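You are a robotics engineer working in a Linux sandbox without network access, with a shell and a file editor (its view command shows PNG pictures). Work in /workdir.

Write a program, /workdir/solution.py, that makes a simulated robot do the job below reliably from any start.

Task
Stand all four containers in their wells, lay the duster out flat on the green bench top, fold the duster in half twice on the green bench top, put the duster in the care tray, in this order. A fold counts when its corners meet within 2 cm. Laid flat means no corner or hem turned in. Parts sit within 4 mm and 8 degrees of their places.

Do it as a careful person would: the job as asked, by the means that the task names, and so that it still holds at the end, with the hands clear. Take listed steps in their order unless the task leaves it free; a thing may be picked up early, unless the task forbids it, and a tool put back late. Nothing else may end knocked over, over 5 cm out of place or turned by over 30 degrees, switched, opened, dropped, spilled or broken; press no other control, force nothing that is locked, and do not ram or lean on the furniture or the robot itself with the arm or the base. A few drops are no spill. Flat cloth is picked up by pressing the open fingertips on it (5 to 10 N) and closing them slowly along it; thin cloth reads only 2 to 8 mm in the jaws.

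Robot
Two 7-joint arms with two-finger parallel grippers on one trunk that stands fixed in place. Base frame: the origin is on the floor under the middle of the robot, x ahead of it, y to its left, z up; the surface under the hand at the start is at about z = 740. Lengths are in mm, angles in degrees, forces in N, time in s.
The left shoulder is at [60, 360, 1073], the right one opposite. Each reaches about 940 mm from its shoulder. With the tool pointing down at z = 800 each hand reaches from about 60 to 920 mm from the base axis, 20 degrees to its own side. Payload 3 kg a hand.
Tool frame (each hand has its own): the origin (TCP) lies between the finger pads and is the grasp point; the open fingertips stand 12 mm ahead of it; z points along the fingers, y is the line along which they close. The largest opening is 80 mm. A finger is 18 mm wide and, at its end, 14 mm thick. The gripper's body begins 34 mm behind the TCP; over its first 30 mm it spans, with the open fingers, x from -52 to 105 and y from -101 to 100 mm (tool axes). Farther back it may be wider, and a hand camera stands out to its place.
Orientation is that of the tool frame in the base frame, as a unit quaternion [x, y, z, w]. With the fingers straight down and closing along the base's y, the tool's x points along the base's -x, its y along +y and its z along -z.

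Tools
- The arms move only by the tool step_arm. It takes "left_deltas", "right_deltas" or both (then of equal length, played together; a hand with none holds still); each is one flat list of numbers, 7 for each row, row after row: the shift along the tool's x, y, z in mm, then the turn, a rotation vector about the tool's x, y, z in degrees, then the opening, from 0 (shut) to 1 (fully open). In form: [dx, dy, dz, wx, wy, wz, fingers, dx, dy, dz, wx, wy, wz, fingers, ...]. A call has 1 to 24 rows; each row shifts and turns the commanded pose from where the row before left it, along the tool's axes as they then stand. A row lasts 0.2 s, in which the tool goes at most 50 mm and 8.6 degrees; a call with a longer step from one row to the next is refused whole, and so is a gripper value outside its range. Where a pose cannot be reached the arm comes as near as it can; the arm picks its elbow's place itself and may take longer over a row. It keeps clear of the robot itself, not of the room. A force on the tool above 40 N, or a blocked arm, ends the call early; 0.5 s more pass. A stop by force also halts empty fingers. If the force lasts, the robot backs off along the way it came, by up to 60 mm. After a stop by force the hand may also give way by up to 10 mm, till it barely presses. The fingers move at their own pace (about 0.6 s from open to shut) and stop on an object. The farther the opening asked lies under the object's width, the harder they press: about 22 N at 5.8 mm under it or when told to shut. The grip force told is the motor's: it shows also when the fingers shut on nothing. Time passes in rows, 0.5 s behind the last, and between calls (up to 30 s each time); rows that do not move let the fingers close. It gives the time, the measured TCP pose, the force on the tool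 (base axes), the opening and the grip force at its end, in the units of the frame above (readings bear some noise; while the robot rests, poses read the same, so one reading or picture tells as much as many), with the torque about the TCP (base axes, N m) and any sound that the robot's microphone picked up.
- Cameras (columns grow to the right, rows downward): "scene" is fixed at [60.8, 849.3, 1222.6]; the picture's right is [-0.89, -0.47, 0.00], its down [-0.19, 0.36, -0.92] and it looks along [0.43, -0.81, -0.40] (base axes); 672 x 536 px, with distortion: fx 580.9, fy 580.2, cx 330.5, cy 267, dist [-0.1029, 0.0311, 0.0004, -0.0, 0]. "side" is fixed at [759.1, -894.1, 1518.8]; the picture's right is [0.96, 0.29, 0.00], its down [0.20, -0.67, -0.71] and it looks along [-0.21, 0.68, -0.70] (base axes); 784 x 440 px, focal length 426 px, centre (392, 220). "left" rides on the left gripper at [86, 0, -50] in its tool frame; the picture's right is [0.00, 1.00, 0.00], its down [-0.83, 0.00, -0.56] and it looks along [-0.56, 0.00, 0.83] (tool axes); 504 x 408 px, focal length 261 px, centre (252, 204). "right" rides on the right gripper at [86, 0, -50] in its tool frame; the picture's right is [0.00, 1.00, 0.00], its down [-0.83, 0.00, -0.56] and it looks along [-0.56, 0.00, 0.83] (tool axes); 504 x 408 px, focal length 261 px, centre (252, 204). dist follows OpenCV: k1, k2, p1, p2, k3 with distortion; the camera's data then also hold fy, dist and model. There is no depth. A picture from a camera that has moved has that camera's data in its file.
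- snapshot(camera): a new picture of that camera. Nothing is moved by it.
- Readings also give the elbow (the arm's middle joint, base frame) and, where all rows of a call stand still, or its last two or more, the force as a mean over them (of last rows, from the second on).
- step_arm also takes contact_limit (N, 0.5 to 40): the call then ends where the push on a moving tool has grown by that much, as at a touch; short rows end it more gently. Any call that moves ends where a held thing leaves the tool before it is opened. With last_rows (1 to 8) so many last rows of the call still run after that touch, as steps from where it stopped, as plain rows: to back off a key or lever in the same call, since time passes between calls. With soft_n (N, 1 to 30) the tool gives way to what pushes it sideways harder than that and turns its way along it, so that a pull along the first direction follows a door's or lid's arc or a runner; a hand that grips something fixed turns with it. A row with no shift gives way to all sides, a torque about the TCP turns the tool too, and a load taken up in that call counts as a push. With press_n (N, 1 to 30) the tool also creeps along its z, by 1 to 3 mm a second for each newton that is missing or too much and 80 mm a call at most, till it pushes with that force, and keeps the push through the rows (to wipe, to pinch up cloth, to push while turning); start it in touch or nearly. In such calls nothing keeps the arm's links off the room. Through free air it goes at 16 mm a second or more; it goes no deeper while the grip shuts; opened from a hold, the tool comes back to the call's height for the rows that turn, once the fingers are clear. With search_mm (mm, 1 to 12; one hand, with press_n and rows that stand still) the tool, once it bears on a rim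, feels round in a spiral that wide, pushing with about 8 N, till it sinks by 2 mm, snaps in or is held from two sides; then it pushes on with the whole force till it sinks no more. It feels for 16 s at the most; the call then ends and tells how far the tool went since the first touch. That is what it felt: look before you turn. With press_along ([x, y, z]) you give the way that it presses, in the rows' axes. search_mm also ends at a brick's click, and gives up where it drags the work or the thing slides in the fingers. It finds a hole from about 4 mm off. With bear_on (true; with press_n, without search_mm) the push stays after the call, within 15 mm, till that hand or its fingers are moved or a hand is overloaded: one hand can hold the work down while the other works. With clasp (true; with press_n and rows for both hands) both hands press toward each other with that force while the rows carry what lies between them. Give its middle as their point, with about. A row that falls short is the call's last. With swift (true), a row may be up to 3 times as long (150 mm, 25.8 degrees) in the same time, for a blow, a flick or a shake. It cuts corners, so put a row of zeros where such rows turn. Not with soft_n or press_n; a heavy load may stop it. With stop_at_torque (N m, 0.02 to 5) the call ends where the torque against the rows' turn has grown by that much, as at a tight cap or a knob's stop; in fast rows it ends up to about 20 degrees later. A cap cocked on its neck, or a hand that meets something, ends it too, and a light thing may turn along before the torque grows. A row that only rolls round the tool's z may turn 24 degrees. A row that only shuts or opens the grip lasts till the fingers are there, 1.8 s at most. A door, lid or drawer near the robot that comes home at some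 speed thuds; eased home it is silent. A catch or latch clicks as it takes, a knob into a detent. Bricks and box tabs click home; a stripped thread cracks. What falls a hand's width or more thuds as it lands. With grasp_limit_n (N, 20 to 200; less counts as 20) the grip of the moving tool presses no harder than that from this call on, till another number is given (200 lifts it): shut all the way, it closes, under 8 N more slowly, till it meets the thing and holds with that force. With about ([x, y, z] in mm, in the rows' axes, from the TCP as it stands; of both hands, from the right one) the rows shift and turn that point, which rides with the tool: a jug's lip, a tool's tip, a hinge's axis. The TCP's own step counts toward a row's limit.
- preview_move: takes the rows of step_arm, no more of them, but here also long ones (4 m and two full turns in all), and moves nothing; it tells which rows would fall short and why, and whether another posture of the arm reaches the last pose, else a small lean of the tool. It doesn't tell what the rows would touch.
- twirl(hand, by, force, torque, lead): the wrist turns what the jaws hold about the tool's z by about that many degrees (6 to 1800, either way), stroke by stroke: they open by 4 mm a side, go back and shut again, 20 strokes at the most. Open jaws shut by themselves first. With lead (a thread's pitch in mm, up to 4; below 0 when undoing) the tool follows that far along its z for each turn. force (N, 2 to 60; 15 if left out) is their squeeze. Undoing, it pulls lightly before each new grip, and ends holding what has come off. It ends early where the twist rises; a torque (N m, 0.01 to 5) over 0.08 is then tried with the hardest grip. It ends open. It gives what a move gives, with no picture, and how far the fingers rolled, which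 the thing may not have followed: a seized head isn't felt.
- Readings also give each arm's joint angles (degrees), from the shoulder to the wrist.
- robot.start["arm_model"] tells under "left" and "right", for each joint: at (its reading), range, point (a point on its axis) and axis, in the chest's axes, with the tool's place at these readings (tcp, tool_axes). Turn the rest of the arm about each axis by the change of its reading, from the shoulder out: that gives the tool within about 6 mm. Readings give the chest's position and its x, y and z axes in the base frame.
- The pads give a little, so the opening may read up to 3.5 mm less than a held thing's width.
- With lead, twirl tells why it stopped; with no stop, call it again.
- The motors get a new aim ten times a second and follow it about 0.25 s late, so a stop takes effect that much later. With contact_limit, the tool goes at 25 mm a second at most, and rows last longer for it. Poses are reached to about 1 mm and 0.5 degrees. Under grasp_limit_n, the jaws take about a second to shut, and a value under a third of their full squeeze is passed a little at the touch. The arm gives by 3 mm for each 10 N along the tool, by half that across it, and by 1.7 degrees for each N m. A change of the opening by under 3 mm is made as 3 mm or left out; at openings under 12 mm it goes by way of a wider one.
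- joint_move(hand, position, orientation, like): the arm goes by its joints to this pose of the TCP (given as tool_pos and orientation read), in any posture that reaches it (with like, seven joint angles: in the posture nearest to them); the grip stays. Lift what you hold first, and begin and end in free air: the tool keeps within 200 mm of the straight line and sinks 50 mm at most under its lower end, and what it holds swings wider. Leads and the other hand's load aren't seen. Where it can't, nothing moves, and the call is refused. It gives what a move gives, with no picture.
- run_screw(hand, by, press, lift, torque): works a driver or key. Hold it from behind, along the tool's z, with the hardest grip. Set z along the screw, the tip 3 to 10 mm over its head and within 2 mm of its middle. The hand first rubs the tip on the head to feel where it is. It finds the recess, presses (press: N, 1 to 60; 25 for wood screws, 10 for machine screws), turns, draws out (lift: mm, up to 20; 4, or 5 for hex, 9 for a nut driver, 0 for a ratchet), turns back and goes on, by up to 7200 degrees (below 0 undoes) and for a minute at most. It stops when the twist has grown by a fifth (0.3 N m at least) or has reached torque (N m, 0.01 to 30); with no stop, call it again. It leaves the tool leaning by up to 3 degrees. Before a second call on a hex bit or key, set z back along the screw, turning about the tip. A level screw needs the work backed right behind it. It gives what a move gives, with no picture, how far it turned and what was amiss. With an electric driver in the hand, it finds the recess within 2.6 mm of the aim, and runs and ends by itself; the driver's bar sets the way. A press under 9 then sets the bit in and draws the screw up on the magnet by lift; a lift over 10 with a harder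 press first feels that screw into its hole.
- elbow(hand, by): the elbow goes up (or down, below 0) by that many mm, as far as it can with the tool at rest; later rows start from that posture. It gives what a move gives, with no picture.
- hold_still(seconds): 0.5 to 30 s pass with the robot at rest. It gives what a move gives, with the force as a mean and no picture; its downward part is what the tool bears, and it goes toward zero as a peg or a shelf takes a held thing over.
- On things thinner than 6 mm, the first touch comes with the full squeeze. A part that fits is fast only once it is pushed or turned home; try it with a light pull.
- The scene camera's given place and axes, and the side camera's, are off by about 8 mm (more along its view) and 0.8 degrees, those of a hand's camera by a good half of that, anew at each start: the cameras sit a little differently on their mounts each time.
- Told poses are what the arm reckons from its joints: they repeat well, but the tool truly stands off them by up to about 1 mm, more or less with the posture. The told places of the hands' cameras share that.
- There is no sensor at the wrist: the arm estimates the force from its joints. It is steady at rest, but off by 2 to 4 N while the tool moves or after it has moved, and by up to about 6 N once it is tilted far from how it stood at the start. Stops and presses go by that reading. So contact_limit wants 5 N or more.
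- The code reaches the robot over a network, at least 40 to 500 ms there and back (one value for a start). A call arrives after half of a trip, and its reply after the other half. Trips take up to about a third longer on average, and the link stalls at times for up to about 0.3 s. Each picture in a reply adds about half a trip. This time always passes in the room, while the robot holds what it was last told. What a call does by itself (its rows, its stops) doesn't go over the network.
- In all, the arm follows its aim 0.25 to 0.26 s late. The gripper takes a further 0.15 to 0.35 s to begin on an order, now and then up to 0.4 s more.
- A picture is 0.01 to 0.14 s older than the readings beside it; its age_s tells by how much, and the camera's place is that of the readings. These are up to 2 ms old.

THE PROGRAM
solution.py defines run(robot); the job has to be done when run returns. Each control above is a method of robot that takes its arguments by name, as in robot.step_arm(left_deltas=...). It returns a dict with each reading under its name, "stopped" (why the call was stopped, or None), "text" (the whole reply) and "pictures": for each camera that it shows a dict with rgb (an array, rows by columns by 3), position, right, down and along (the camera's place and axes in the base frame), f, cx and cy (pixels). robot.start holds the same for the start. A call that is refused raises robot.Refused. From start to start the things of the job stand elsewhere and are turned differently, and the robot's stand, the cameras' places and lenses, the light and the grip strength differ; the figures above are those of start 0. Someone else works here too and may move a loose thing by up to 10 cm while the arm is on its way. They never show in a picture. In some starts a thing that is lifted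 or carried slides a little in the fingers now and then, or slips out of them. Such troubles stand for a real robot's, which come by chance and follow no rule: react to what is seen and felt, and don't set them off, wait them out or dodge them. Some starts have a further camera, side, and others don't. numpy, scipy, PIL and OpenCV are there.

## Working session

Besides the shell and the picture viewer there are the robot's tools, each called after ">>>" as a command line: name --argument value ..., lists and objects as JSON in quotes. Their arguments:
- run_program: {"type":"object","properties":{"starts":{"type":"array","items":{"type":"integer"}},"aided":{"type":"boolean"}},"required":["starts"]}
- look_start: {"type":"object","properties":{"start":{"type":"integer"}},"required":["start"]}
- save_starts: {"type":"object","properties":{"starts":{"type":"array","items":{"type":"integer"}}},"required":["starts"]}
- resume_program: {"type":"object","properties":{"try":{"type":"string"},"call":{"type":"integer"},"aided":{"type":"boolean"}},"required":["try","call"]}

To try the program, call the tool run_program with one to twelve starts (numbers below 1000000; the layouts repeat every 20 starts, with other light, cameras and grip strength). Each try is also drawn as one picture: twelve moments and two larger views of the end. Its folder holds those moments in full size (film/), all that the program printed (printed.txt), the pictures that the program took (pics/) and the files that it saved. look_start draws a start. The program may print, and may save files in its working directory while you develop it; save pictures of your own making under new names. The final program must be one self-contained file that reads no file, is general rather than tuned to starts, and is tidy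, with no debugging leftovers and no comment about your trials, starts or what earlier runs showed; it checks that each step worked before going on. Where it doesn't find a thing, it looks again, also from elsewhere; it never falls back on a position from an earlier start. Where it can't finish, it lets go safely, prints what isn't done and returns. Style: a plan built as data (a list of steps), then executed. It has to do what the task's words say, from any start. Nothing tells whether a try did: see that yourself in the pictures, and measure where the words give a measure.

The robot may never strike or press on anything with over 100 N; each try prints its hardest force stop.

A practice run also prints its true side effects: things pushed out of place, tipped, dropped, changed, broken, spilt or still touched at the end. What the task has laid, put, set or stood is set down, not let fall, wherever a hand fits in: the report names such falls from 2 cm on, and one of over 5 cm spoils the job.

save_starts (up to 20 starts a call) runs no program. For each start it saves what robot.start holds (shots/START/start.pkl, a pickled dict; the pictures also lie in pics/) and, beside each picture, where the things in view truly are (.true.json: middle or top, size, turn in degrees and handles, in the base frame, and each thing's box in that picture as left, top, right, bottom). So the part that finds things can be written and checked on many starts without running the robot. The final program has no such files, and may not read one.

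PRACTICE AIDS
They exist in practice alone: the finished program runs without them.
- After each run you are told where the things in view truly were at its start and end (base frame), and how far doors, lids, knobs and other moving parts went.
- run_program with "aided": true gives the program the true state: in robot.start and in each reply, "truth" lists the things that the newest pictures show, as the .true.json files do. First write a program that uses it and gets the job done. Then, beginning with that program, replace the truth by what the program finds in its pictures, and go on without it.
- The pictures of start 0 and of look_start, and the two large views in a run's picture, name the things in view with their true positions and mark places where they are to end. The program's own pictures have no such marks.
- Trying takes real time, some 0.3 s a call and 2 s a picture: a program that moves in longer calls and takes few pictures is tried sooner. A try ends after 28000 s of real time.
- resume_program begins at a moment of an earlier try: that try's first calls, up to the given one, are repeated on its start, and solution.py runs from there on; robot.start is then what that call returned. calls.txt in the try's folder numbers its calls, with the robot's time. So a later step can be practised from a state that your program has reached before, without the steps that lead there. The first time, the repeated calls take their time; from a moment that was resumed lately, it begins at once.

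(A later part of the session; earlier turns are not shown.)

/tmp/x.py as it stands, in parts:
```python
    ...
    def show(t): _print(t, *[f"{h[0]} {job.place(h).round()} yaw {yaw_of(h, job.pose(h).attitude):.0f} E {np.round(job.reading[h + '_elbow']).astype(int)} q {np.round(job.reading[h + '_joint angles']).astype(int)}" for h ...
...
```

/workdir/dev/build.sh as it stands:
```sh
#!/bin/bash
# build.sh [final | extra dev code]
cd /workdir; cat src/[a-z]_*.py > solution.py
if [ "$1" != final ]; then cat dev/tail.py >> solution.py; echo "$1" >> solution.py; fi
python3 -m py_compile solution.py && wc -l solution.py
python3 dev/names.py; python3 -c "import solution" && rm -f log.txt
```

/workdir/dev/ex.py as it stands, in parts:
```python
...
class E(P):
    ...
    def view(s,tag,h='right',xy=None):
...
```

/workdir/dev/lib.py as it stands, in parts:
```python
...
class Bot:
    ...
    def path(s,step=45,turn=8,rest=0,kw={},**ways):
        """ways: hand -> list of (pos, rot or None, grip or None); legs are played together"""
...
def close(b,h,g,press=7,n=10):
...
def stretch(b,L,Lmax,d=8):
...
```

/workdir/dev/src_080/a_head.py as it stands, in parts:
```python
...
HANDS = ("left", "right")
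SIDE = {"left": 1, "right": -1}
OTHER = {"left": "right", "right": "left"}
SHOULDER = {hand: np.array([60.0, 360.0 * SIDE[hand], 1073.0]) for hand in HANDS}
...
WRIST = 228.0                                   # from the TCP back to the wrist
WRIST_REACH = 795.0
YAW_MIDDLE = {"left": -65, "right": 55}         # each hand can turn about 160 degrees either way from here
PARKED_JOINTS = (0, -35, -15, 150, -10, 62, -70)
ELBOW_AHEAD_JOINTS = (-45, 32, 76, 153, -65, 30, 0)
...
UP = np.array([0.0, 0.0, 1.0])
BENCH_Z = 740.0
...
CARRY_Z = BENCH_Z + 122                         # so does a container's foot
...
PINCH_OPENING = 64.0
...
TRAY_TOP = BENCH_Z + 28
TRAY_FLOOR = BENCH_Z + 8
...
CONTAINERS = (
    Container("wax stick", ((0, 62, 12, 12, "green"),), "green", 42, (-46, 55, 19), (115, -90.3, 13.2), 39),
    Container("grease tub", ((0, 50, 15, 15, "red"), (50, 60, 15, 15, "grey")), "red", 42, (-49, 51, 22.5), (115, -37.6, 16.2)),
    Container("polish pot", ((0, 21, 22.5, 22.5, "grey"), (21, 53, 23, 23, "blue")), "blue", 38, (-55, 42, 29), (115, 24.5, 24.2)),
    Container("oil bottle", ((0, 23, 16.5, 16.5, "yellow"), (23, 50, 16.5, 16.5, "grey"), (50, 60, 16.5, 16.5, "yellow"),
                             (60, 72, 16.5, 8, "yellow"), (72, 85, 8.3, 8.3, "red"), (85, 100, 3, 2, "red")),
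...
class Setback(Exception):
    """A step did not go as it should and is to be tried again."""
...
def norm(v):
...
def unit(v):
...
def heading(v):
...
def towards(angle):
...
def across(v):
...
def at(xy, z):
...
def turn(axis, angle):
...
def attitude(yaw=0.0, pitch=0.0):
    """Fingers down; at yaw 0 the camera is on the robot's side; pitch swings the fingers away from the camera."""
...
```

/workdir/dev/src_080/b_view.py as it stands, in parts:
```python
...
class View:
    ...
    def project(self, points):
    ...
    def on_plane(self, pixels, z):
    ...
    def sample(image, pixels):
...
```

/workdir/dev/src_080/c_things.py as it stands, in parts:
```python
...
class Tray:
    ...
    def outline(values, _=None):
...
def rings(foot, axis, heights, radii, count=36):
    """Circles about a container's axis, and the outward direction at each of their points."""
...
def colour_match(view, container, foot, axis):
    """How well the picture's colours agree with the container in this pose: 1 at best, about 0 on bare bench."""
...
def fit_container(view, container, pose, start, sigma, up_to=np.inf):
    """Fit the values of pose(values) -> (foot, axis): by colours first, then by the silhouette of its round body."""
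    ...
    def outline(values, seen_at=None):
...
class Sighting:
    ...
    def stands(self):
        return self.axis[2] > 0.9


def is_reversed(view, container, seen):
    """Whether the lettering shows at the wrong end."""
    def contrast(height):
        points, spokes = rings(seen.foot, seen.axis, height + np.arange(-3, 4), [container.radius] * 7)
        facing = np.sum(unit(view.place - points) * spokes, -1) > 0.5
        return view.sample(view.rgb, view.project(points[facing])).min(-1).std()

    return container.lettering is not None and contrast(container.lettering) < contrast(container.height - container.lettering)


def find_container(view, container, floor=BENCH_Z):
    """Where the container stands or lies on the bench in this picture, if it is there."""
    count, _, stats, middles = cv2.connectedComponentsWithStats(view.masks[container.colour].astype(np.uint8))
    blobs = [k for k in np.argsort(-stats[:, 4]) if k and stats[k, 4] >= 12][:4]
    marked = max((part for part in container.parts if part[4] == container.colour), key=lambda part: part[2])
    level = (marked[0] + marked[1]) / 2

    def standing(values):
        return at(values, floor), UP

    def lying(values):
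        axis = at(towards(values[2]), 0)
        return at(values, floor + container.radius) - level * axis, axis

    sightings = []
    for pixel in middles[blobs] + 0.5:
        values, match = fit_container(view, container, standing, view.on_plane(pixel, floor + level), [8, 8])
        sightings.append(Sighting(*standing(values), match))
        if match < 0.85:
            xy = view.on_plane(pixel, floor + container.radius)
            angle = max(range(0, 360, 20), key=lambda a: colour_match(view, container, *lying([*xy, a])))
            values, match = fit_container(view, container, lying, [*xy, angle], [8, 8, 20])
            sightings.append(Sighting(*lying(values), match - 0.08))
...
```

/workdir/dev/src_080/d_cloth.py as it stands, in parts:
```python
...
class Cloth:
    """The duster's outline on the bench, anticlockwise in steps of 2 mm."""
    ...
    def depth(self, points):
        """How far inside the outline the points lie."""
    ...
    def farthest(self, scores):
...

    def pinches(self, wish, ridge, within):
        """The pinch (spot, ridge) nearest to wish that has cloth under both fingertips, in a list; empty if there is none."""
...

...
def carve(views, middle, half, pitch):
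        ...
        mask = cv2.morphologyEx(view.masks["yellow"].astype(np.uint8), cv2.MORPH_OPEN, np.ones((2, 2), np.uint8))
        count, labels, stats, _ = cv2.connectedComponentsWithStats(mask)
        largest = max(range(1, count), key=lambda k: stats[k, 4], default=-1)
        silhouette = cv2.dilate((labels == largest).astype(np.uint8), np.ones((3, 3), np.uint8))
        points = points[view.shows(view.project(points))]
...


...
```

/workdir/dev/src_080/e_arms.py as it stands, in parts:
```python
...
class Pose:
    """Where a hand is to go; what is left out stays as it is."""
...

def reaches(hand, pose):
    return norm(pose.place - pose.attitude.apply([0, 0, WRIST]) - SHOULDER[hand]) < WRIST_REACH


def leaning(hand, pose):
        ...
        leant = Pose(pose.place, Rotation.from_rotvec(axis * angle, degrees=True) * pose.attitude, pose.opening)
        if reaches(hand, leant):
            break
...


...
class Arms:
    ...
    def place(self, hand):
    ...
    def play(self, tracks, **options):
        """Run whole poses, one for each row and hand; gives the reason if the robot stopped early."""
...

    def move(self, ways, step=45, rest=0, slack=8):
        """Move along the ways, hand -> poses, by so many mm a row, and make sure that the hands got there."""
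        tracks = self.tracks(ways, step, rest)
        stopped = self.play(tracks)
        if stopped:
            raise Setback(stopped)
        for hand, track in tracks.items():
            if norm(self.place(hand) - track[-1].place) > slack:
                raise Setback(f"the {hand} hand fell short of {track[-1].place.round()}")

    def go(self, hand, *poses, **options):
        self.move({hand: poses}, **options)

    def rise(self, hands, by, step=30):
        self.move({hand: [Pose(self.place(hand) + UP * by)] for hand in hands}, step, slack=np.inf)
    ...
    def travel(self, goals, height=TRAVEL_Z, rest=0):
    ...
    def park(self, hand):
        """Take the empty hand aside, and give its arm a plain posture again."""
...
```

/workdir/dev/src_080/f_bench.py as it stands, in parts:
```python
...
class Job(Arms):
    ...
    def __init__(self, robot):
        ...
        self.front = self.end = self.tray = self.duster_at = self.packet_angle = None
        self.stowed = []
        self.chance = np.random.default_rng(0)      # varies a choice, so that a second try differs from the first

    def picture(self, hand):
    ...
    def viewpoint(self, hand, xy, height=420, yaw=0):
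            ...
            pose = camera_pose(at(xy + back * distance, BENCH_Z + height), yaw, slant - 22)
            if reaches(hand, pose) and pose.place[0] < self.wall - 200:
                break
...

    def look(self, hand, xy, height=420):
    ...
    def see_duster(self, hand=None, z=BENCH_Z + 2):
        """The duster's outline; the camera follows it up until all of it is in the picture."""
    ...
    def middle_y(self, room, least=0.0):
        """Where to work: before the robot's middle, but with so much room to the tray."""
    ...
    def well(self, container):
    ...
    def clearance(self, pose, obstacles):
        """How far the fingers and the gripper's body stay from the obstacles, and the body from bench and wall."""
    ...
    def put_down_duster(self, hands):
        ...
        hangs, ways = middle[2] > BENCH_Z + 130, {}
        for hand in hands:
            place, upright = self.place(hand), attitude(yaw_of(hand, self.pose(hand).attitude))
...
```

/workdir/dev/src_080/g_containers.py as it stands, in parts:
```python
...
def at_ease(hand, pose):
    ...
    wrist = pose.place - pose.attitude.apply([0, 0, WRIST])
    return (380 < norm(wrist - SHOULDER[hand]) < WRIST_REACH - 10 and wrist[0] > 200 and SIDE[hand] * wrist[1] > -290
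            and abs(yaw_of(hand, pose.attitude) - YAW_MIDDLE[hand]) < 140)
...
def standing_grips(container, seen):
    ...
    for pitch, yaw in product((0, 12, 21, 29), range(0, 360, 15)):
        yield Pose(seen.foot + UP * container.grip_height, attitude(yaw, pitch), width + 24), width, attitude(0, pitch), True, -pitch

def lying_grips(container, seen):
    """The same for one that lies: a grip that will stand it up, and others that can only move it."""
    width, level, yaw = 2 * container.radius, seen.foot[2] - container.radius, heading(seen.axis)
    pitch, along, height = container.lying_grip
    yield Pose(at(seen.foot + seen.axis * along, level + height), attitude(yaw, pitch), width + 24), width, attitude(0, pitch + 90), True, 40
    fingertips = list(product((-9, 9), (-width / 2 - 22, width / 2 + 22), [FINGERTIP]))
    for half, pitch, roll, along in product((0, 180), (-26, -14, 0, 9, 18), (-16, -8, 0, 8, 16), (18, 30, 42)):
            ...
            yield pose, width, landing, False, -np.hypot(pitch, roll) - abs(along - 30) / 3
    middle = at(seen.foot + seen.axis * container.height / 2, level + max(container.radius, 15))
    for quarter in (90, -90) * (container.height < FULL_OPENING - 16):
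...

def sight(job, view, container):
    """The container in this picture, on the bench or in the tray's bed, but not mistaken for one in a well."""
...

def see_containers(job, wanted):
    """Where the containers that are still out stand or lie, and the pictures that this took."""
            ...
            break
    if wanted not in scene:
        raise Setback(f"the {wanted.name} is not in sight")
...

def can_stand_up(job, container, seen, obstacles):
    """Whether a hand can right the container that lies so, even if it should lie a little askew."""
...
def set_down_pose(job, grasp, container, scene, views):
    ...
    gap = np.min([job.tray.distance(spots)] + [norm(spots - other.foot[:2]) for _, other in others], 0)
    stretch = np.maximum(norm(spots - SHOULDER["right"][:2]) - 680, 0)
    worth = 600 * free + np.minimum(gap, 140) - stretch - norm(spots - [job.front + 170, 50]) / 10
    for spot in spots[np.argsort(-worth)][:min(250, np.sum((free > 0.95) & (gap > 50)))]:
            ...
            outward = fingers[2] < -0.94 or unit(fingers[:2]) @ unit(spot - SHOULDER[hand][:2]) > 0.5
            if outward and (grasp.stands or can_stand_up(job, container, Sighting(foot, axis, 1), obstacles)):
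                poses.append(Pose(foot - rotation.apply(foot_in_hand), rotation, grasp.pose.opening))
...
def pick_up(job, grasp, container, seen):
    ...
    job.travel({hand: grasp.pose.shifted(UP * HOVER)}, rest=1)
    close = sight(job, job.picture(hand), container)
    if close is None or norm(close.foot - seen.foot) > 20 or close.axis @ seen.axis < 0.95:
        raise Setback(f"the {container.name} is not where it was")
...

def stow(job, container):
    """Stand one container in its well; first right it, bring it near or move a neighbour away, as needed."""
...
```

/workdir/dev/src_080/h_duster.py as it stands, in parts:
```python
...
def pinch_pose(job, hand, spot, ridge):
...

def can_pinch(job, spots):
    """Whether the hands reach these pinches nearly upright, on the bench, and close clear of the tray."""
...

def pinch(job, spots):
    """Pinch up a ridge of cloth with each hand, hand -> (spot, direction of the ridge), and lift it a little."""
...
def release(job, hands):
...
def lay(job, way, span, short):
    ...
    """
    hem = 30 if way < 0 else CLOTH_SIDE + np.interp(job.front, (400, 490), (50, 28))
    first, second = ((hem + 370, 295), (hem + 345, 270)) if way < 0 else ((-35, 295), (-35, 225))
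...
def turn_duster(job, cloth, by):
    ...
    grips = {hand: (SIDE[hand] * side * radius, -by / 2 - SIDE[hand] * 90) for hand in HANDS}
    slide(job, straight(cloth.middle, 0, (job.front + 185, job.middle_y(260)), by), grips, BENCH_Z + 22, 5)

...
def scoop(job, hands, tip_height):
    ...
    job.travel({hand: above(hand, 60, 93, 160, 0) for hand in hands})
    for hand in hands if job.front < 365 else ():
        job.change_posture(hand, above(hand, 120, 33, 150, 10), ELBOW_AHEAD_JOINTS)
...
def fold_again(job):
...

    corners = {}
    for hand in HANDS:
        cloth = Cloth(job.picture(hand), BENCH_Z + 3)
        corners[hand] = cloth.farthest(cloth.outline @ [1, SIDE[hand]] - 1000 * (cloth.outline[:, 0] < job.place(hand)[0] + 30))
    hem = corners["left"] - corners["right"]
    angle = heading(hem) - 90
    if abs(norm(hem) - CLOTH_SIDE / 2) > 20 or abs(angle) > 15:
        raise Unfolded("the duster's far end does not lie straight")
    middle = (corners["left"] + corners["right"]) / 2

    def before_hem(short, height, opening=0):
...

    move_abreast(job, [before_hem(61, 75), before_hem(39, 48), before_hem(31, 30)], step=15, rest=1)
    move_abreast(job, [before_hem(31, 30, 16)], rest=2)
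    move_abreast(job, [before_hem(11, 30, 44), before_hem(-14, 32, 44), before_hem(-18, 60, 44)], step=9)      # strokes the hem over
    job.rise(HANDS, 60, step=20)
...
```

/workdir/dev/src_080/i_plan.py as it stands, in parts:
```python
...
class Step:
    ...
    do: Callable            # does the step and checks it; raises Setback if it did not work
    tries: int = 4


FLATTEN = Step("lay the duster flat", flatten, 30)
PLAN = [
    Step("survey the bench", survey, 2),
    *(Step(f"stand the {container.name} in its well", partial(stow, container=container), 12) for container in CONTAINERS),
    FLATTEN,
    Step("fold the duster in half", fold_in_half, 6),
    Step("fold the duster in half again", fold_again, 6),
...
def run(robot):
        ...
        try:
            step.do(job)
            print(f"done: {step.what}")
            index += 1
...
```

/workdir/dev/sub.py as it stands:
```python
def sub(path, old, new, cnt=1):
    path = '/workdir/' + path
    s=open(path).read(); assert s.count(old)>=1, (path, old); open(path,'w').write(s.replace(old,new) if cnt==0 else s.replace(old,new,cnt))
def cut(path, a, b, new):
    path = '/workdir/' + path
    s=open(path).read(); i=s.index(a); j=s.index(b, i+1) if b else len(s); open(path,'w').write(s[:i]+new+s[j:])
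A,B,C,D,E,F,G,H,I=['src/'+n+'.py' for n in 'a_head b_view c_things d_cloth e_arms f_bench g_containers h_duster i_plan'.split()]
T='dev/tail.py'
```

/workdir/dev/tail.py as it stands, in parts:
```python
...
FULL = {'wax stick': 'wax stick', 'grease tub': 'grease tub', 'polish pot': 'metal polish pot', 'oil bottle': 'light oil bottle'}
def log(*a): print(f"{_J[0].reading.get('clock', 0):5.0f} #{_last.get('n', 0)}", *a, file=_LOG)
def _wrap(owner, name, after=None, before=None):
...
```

View /workdir/dev/v.png

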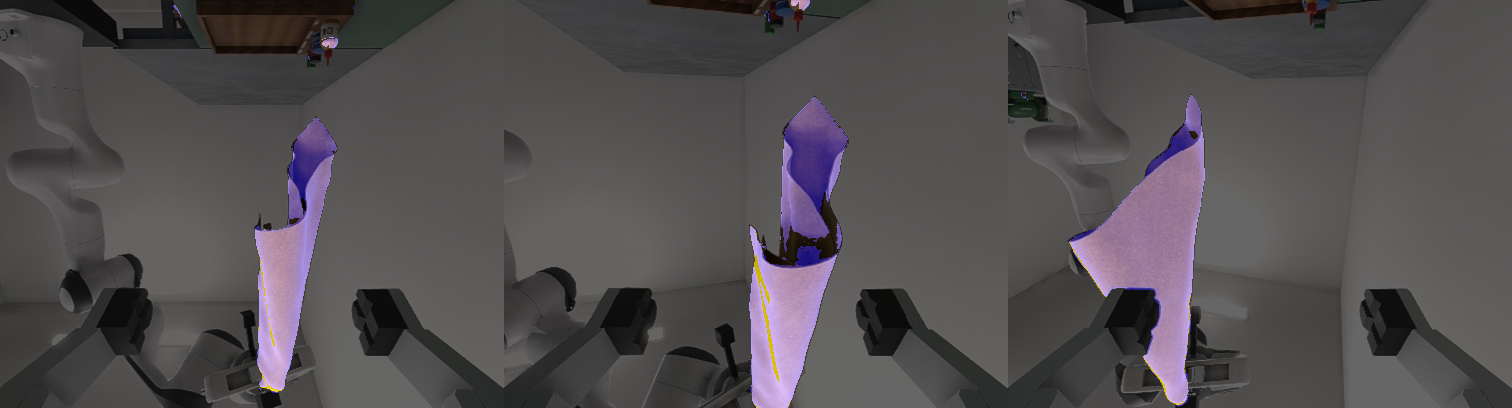

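```bash
cd /workdir; cat > /tmp/e4.py <<'E'
import sys; sys.path.insert(0,'/workdir/dev')
from sub import *
sub(D,'''        count, labels, stats, _ = cv2.connectedComponentsWithStats(mask)
        largest''','''        count, labels, stats, _ = cv2.connectedComponentsWithStats(cv2.dilate(mask, np.ones((11, 11), np.uint8)))
        largest''')
sub(D,"silhouette = cv2.dilate((labels == largest).astype(np.uint8), np.ones((3, 3), np.uint8))","silhouette = cv2.erode((labels == largest).astype(np.uint8), np.ones((9, 9), np.uint8))")
sub(D,'''    def pinches(self, wish''','''    def notch(self, corner):
        """How deep the outline is notched near this corner, as it is where two layers are staggered."""
        near = self.outline[norm(self.outline - corner) < 45].astype(np.float32)
        return max(cv2.pointPolygonTest(cv2.convexHull(near), point.tolist(), True) for point in near)

    def pinches(self, wish''')
cut(E,'    def move(self, ways','    def go(','''    def move(self, ways, step=45, rest=0, slack=8):
        """Move along the ways, hand -> poses, by so many mm a row, and make sure that the hands got there."""
        for _ in range(2):
            tracks = self.tracks(ways, step, rest)
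            stopped = self.play(tracks)
            if stopped:
                raise Setback(stopped)
            short = [hand for hand in ways if norm(self.place(hand) - tracks[hand][-1].place) > slack]
            if not short:
                return
            ways = {hand: track[-1:] for hand, track in tracks.items()}
        raise Setback(f"the {short[0]} hand fell short of {ways[short[0]][0].place.round()}")

''')
sub(H,"    for hand in hands if job.front < 365 else ():","    for hand in hands:")
sub(A,'''WRIST_REACH = 795.0
''','''WRIST_REACH = 795.0
WRIST_FOLDED = 375.0                            # nearer to the shoulder than this, the arm cannot press evenly
''')
sub(E,'''def reaches(hand, pose):
    return norm(pose.place - pose.attitude.apply([0, 0, WRIST]) - SHOULDER[hand]) < WRIST_REACH
''','''def stretch(hand, pose):
    """How far the wrist is from the shoulder."""
    return norm(pose.place - pose.attitude.apply([0, 0, WRIST]) - SHOULDER[hand])
''')
sub(E,"        if reaches(hand, leant):","        if stretch(hand, leant) < WRIST_REACH:")
sub(F,"if reaches(hand, pose) and","if stretch(hand, pose) < WRIST_REACH and")
sub(G,"    return (380 < norm(wrist - SHOULDER[hand]) < WRIST_REACH - 10 and","    return (WRIST_FOLDED < stretch(hand, pose) < WRIST_REACH - 10 and")
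sub(G,'''    stretch = np.maximum(norm(spots - SHOULDER["right"][:2]) - 680, 0)
    worth = 600 * free + np.minimum(gap, 140) - stretch -''','''    remote = np.maximum(norm(spots - SHOULDER["right"][:2]) - 680, 0)
    worth = 600 * free + np.minimum(gap, 140) - remote -''')
cut(H,'def can_pinch(job, spots):','def pinch(job','''def can_pinch(job, spots, sightings=()):
    """Whether the hands reach these pinches nearly upright, on the bench, and close clear of the tray and the containers."""
    obstacles = job.obstacles(sightings)
    for hand, (spot, ridge) in spots.items():
        pose = pinch_pose(job, hand, spot, ridge)
        fingers = spot + np.outer((-1, 1), across(ridge) * (PINCH_OPENING / 2 + 4))
        if (pose.attitude.apply(-UP)[2] < 0.99 or stretch(hand, pose) < WRIST_FOLDED or SIDE[hand] * spot[1] < -250
                or fingers[:, 0].min() < job.front or fingers[:, 1].max() > job.end
                or min(job.clearance(replace(pose, opening=opening), obstacles) for opening in (0, 32, PINCH_OPENING)) < 8):
            return False
    return True


''')
sub(H,"    hem = 30 if way < 0 else","    hem = max(30, 335 - job.front) if way < 0 else")
sub(H,"(job.front + 185, job.middle_y(260)), by)","(max(job.front + 185, 490), job.middle_y(260)), by)")
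sub(H,'''    corners = {}
    for hand in HANDS:
        cloth = Cloth(job.picture(hand), BENCH_Z + 3)
        corners[hand] = cloth.farthest(cloth.outline @ [1, SIDE[hand]] - 1000 * (cloth.outline[:, 0] < job.place(hand)[0] + 30))
''','''    seen = {hand: Cloth(job.picture(hand), BENCH_Z + 3) for hand in HANDS}
    corners = {hand: cloth.farthest(cloth.outline @ [1, SIDE[hand]] - 1000 * (cloth.outline[:, 0] < job.place(hand)[0] + 30))
               for hand, cloth in seen.items()}
''')
sub(H,"or abs(angle) > 15:","or abs(angle) > 15 or seen[\"left\"].notch(corners[\"left\"]) > 4:")
sub(H,'''    middle = (corners["left"] + corners["right"]) / 2
''','''    middle = (corners["left"] + corners["right"]) / 2 + [0, 3]
''')
sub(H,"[before_hem(61, 75), before_hem(39, 48), before_hem(31, 30)]","[before_hem(64, 75), before_hem(42, 48), before_hem(34, 30)]")
sub(H,"[before_hem(31, 30, 16)]","[before_hem(34, 30, 16)]")
sub(H,"[before_hem(11, 30, 44), before_hem(-14, 32, 44), before_hem(-18, 60, 44)]","[before_hem(14, 30, 44), before_hem(-11, 32, 44), before_hem(-15, 60, 44)]")

# containers: joint close look, free pose, uncovering
cut(C,'def find_container(','','''def guesses(view, container, floor):
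    """The ways in which the container may stand or lie on a floor of this height, by this picture."""
    count, _, stats, middles = cv2.connectedComponentsWithStats(view.masks[container.colour].astype(np.uint8))
    blobs = [k for k in np.argsort(-stats[:, 4]) if k and stats[k, 4] >= 12][:4]
    marked = max((part for part in container.parts if part[4] == container.colour), key=lambda part: part[2])
    level = (marked[0] + marked[1]) / 2

    def standing(values):
        return at(values, floor), UP

    def lying(values):
        axis = at(towards(values[2]), 0)
        return at(values, floor + container.radius) - level * axis, axis

    for pixel in middles[blobs] + 0.5:
        values, match = fit_container(view, container, standing, view.on_plane(pixel, floor + level), [8, 8])
        yield Sighting(*standing(values), match)
        if match < 0.85:
            xy = view.on_plane(pixel, floor + container.radius)
            angle = max(range(0, 360, 20), key=lambda a: colour_match(view, container, *lying([*xy, a])))
            values, match = fit_container(view, container, lying, [*xy, angle], [8, 8, 20])
            yield Sighting(*lying(values), match - 0.08)


def find_again(view, container, seen):
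    """The container near where it was seen, at the same height and slant."""
    def pose(values):
        axis = turn("z", values[2] * (not seen.stands)).apply(seen.axis)
        return seen.foot + at(values, 0) + (seen.axis - axis) * container.height / 2, axis

    values, match = fit_container(view, container, pose, np.zeros(3), [8, 8, 12])
    return Sighting(*pose(values), match)


def settle_on(views, container, candidates):
    """The sighting that suits all of these pictures best; it may lean, or lie on top of something."""
    def match(foot, axis):
        return np.mean([colour_match(view, container, foot, axis) for view in views])

    best = max((replace(seen, match=match(seen.foot, seen.axis)) for seen in candidates), key=lambda seen: seen.match)

    def pose(values):
        axis = unit(best.axis + values[3:])
        return best.foot + values[:3] + (best.axis - axis) * container.height / 2, axis

    free = minimize(lambda values: -match(*pose(values)), np.zeros(6), method="Nelder-Mead",
                    options={"initial_simplex": np.vstack([np.zeros(6), np.diag([5, 5, 10, 0.25, 0.25, 0.25])]), "maxfev": 400})
    if -free.fun > best.match + 0.07:
        best = Sighting(*pose(free.x), -free.fun)
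    if not best.stands and is_reversed(views, container, best):
        best = Sighting(best.foot + best.axis * container.height, -best.axis, best.match)
    return best
''')
cut(C,'def is_reversed(','def guesses(','''def is_reversed(views, container, seen):
    """Whether the lettering shows at the wrong end."""
    def contrast(height):
        points, spokes = rings(seen.foot, seen.axis, height + np.arange(-3, 4), [container.radius] * 7)
        facing = [points[np.sum(unit(view.place - points) * spokes, -1) > 0.5] for view in views]
        return sum(view.sample(view.rgb, view.project(shown)).min(-1).std() for view, shown in zip(views, facing) if len(shown))

    return container.lettering is not None and contrast(container.lettering) < contrast(container.height - container.lettering)


''')
sub(C,'''        return self.axis[2] > 0.9
''','''        return self.axis[2] > 0.9

    def middle(self, container):
        return self.foot + self.axis * container.height / 2
''')
cut(G,'def sight(job','def see_containers','''def sightings(job, view, container, floor):
    """What may be the container in this picture, leaving out the ones that are in their wells."""
    return [seen for seen in guesses(view, container, floor)
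            if seen.match > 0.4 and all(norm(job.well(other) - seen.foot[:2]) > 24 for other in job.stowed)]


def sight(job, view, container):
    """The container in this picture, on the bench or in the tray's bed; None if it does not show."""
    for floor in (BENCH_Z, TRAY_FLOOR):
        seen = max(sightings(job, view, container, floor), key=lambda seen: seen.match, default=None)
        if seen is None or job.tray.distance(seen.foot) > 0:
            break
    return seen


def inspect(job, container, seen):
    """Look closely, from two places, at a container that lies or is hard to make out."""
    middle = seen.middle(container)[:2]
    hand = "left" if middle[1] > 40 else "right"
    job.park(OTHER[hand])
    views = [job.look(hand, middle + [0, aside], 245) for aside in (-65, 65)]
    floors = (BENCH_Z, TRAY_FLOOR, TRAY_TOP) if job.tray.distance(middle) < 40 else (BENCH_Z,)
    return settle_on(views, container, [seen, *(other for view, floor in product(views, floors) for other in sightings(job, view, container, floor))])


''')
cut(G,'    if wanted not in scene:','def can_stand_up','''    if wanted in scene and (scene[wanted].match < 0.8 or not scene[wanted].stands):
        scene[wanted] = inspect(job, wanted, scene[wanted])
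    job.scene = {container: seen for container, seen in scene.items() if seen.match > 0.5}
    if wanted not in job.scene:
        raise Setback(f"the {wanted.name} is not in sight")
    return job.scene, views


''')
sub(F,'''        self.stowed = []
''','''        self.stowed = []
        self.scene = {}                             # where the containers that are still out were last seen
''')
sub(G,'''    close = sight(job, job.picture(hand), container)
    if close is None or norm(close.foot - seen.foot) > 20 or close.axis @ seen.axis < 0.95:''','''    close = find_again(job.picture(hand), container, seen)
    if close.match < max(seen.match - 0.25, 0.45) or norm(close.foot - seen.foot) > 20 or close.axis @ seen.axis < 0.95:''')
sub(G,"        yield Pose(seen.foot + UP * container.grip_height, attitude(yaw, pitch)","        yield Pose(seen.foot + seen.axis * container.grip_height, attitude(yaw, pitch)")
sub(G,'''    yield Pose(at(seen.foot + seen.axis * along, level + height), attitude(yaw, pitch), width + 24), width, attitude(0, pitch + 90), True, 40
''','''    if abs(seen.axis[2]) < 0.12:
        yield Pose(at(seen.foot + seen.axis * along, level + height), attitude(yaw, pitch), width + 24), width, attitude(0, pitch + 90), True, 40
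''')
sub(G,"    width, level, yaw = 2 * container.radius, seen.foot[2] - container.radius, heading(seen.axis)","    width, level, yaw = 2 * container.radius, seen.middle(container)[2] - container.radius, heading(seen.axis)")
sub(G,"    middle = at(seen.foot + seen.axis * container.height / 2, level + max(container.radius, 15))","    middle = at(seen.middle(container), level + max(container.radius, 15))")
sub(G,"Sighting(foot, axis, 1), obstacles)","Sighting(at(foot, BENCH_Z + container.radius), unit(at(axis, 0)), 1), obstacles)")
sub(G,'''def stow(job, container):''','''def uncover(job, container):
    """Draw the duster away from a container that has fallen onto it or rolled under it."""
    cloth = job.see_duster()
    xy = job.scene[container].middle(container)[:2] if container in job.scene else job.chance.choice(cloth.outline)
    if cloth.depth(xy[None])[0] < 1 and norm(cloth.outline - xy).min() > container.height / 2:
        return
    away = np.array([np.sign(cloth.middle[0] - xy[0]), 0])
    for distance, angle, hand in product((55, 75, 95), (0, 40, -40, 80, -80), HANDS):
        ridge = towards(heading(away) + angle)
        for spot in cloth.pinches(xy + ridge * distance, ridge, 10):
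            if can_pinch(job, {hand: spot}, job.scene.items()):
                job.park(OTHER[hand])
                pinch(job, {hand: spot})
                goal = np.clip(spot[0] + away * 120, (job.front + 70, -np.inf), (job.wall - 120, np.inf))
                job.go(hand, Pose(at(spot[0], BENCH_Z + 90)), Pose(at(goal, BENCH_Z + 90)), Pose(at(goal, BENCH_Z + 45)), step=15)
                release(job, [hand])
                return


def stow(job, container):''')
sub(I,'''    tries: int = 4
''','''    tries: int
    remedy: Callable = None     # is done before every other new try
''')
sub(I,'''partial(stow, container=container), 12) for container in CONTAINERS),''','''partial(stow, container=container), 14, partial(uncover, container=container))
      for container in CONTAINERS),''')
sub(I,'''            step.do(job)
''','''            if step.remedy and setbacks[step] and setbacks[step] % 2 == 0:
                step.remedy(job)
            step.do(job)
''')
E
python3 /tmp/e4.py; cat >> dev/tail.py <<'E'
def _tr(c):
    t = _T.get(FULL[c.name], {}); return f"T {t.get('centre')} tilt {t.get('tilt')}"
_wrap(G, 'inspect', lambda r, job, c, s: log(f"  inspect {c.name} mid {r.middle(c)} axis {r.axis.round(2).tolist()} m {r.match:.2f}", _tr(c)))
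_wrap(G, 'find_again', lambda r, v, c, s: log(f"  again {c.name} mid {r.middle(c)} m {r.match:.2f} was {s.match:.2f}", _tr(c)))
E
cat > dev/x_drop.py <<'E'
LIMIT=2400; MAXSB=30
_dropped = set(); _ins = insert
def insert(job, c, seat):
    if c.name in _dropped: return _ins(job, c, seat)
    _dropped.add(c.name)
    rng = np.random.default_rng(int(abs(job.front * 1000 + job.place('right')[0] * 77)))
    kind = rng.choice(['rim', 'block', 'duster', 'bed'], p=[.35, .25, .3, .1])
    d = _T.get('duster')
    xy = {'rim': job.tray.spot([rng.uniform(-40, 140), 120 + rng.uniform(-35, 35)]), 'block': job.tray.spot([rng.uniform(70, 140), rng.uniform(-110, 110)]),
          'bed': job.tray.spot([rng.uniform(-40, 70), rng.uniform(-80, 90)]), 'duster': np.array(d['centre'][:2]) + rng.uniform(-70, 70, 2)}[kind]
    p = Pose(at(xy, CARRY_Z + c.grip_height), attitude(job.tray.angle + 90, rng.uniform(-6, 6)), 0)
    job.travel({'right': p}, p.place[2], rest=1); job.go('right', Pose(opening=80), rest=4)
    log('DROP', c.name, kind, xy); raise Setback('dropped on purpose')
PLAN[5:] = [PLAN[-1]]
E
dev/build.sh "$(cat dev/x_drop.py)"; grep -n "find_container\|reaches(" src/* dev/tail.py; python3 /tmp/t.py | tail -3
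```

```text
2023 solution.py
unused ['load_state', 'st']
[0, 1] 112985 [638.77906977 -52.09302326 968.86046512]
[0, 2] 39674 [6.22500000e+02 8.37209302e-01 9.72395349e+02]
[1, 2] 34087 [618.40909091  -6.09090909 972.31818182]
```

```bash
cd /workdir; ls; ls dev src; wc -l src/*; cat dev/build.sh; cat dev/x_drop.py
```

```text
__pycache__
dev
pics
runs
shots
solution.py
src
start0
dev:
__pycache__
build.sh
data.py
ex.py
folds.py
geo.py
grid.py
hems.py
k2.py
kin.py
l.txt
lib.py
m.py
m_left_0.png
m_right_0.png
m_scene_0.png
m_scene_9.png
mark.py
mont.py
moved.py
names.py
notch.py
pick.py
proto.py
seq.py
smooth.py
smooth2.py
smooth3.py
smooth4.py
src_071
src_074
src_078
src_080
sub.py
summ.py
t1.py
t2.py
t3.py
t4.py
tail.py
v.png
v2.png
wax.py
x1.py
x_drop.py
x_dry.py

src:
a_head.py
b_view.py
c_things.py
d_cloth.py
e_arms.py
f_bench.py
g_containers.py
h_duster.py
i_plan.py
  150 src/a_head.py
  112 src/b_view.py
  252 src/c_things.py
  207 src/d_cloth.py
  170 src/e_arms.py
  167 src/f_bench.py
  313 src/g_containers.py
  461 src/h_duster.py
   45 src/i_plan.py
 1877 total
#!/bin/bash
# build.sh [final | extra dev code]
cd /workdir; cat src/[a-z]_*.py > solution.py
if [ "$1" != final ]; then cat dev/tail.py >> solution.py; echo "$1" >> solution.py; fi
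python3 -m py_compile solution.py && wc -l solution.py
python3 dev/names.py; python3 -c "import solution" && rm -f log.txt
LIMIT=2400; MAXSB=30
_dropped = set(); _ins = insert
def insert(job, c, seat):
    if c.name in _dropped: return _ins(job, c, seat)
    _dropped.add(c.name)
    rng = np.random.default_rng(int(abs(job.front * 1000 + job.place('right')[0] * 77)))
    kind = rng.choice(['rim', 'block', 'duster', 'bed'], p=[.35, .25, .3, .1])
    d = _T.get('duster')
    xy = {'rim': job.tray.spot([rng.uniform(-40, 140), 120 + rng.uniform(-35, 35)]), 'block': job.tray.spot([rng.uniform(70, 140), rng.uniform(-110, 110)]),
          'bed': job.tray.spot([rng.uniform(-40, 70), rng.uniform(-80, 90)]), 'duster': np.array(d['centre'][:2]) + rng.uniform(-70, 70, 2)}[kind]
    p = Pose(at(xy, CARRY_Z + c.grip_height), attitude(job.tray.angle + 90, rng.uniform(-6, 6)), 0)
    job.travel({'right': p}, p.place[2], rest=1); job.go('right', Pose(opening=80), rest=4)
    log('DROP', c.name, kind, xy); raise Setback('dropped on purpose')
PLAN[5:] = [PLAN[-1]]
```

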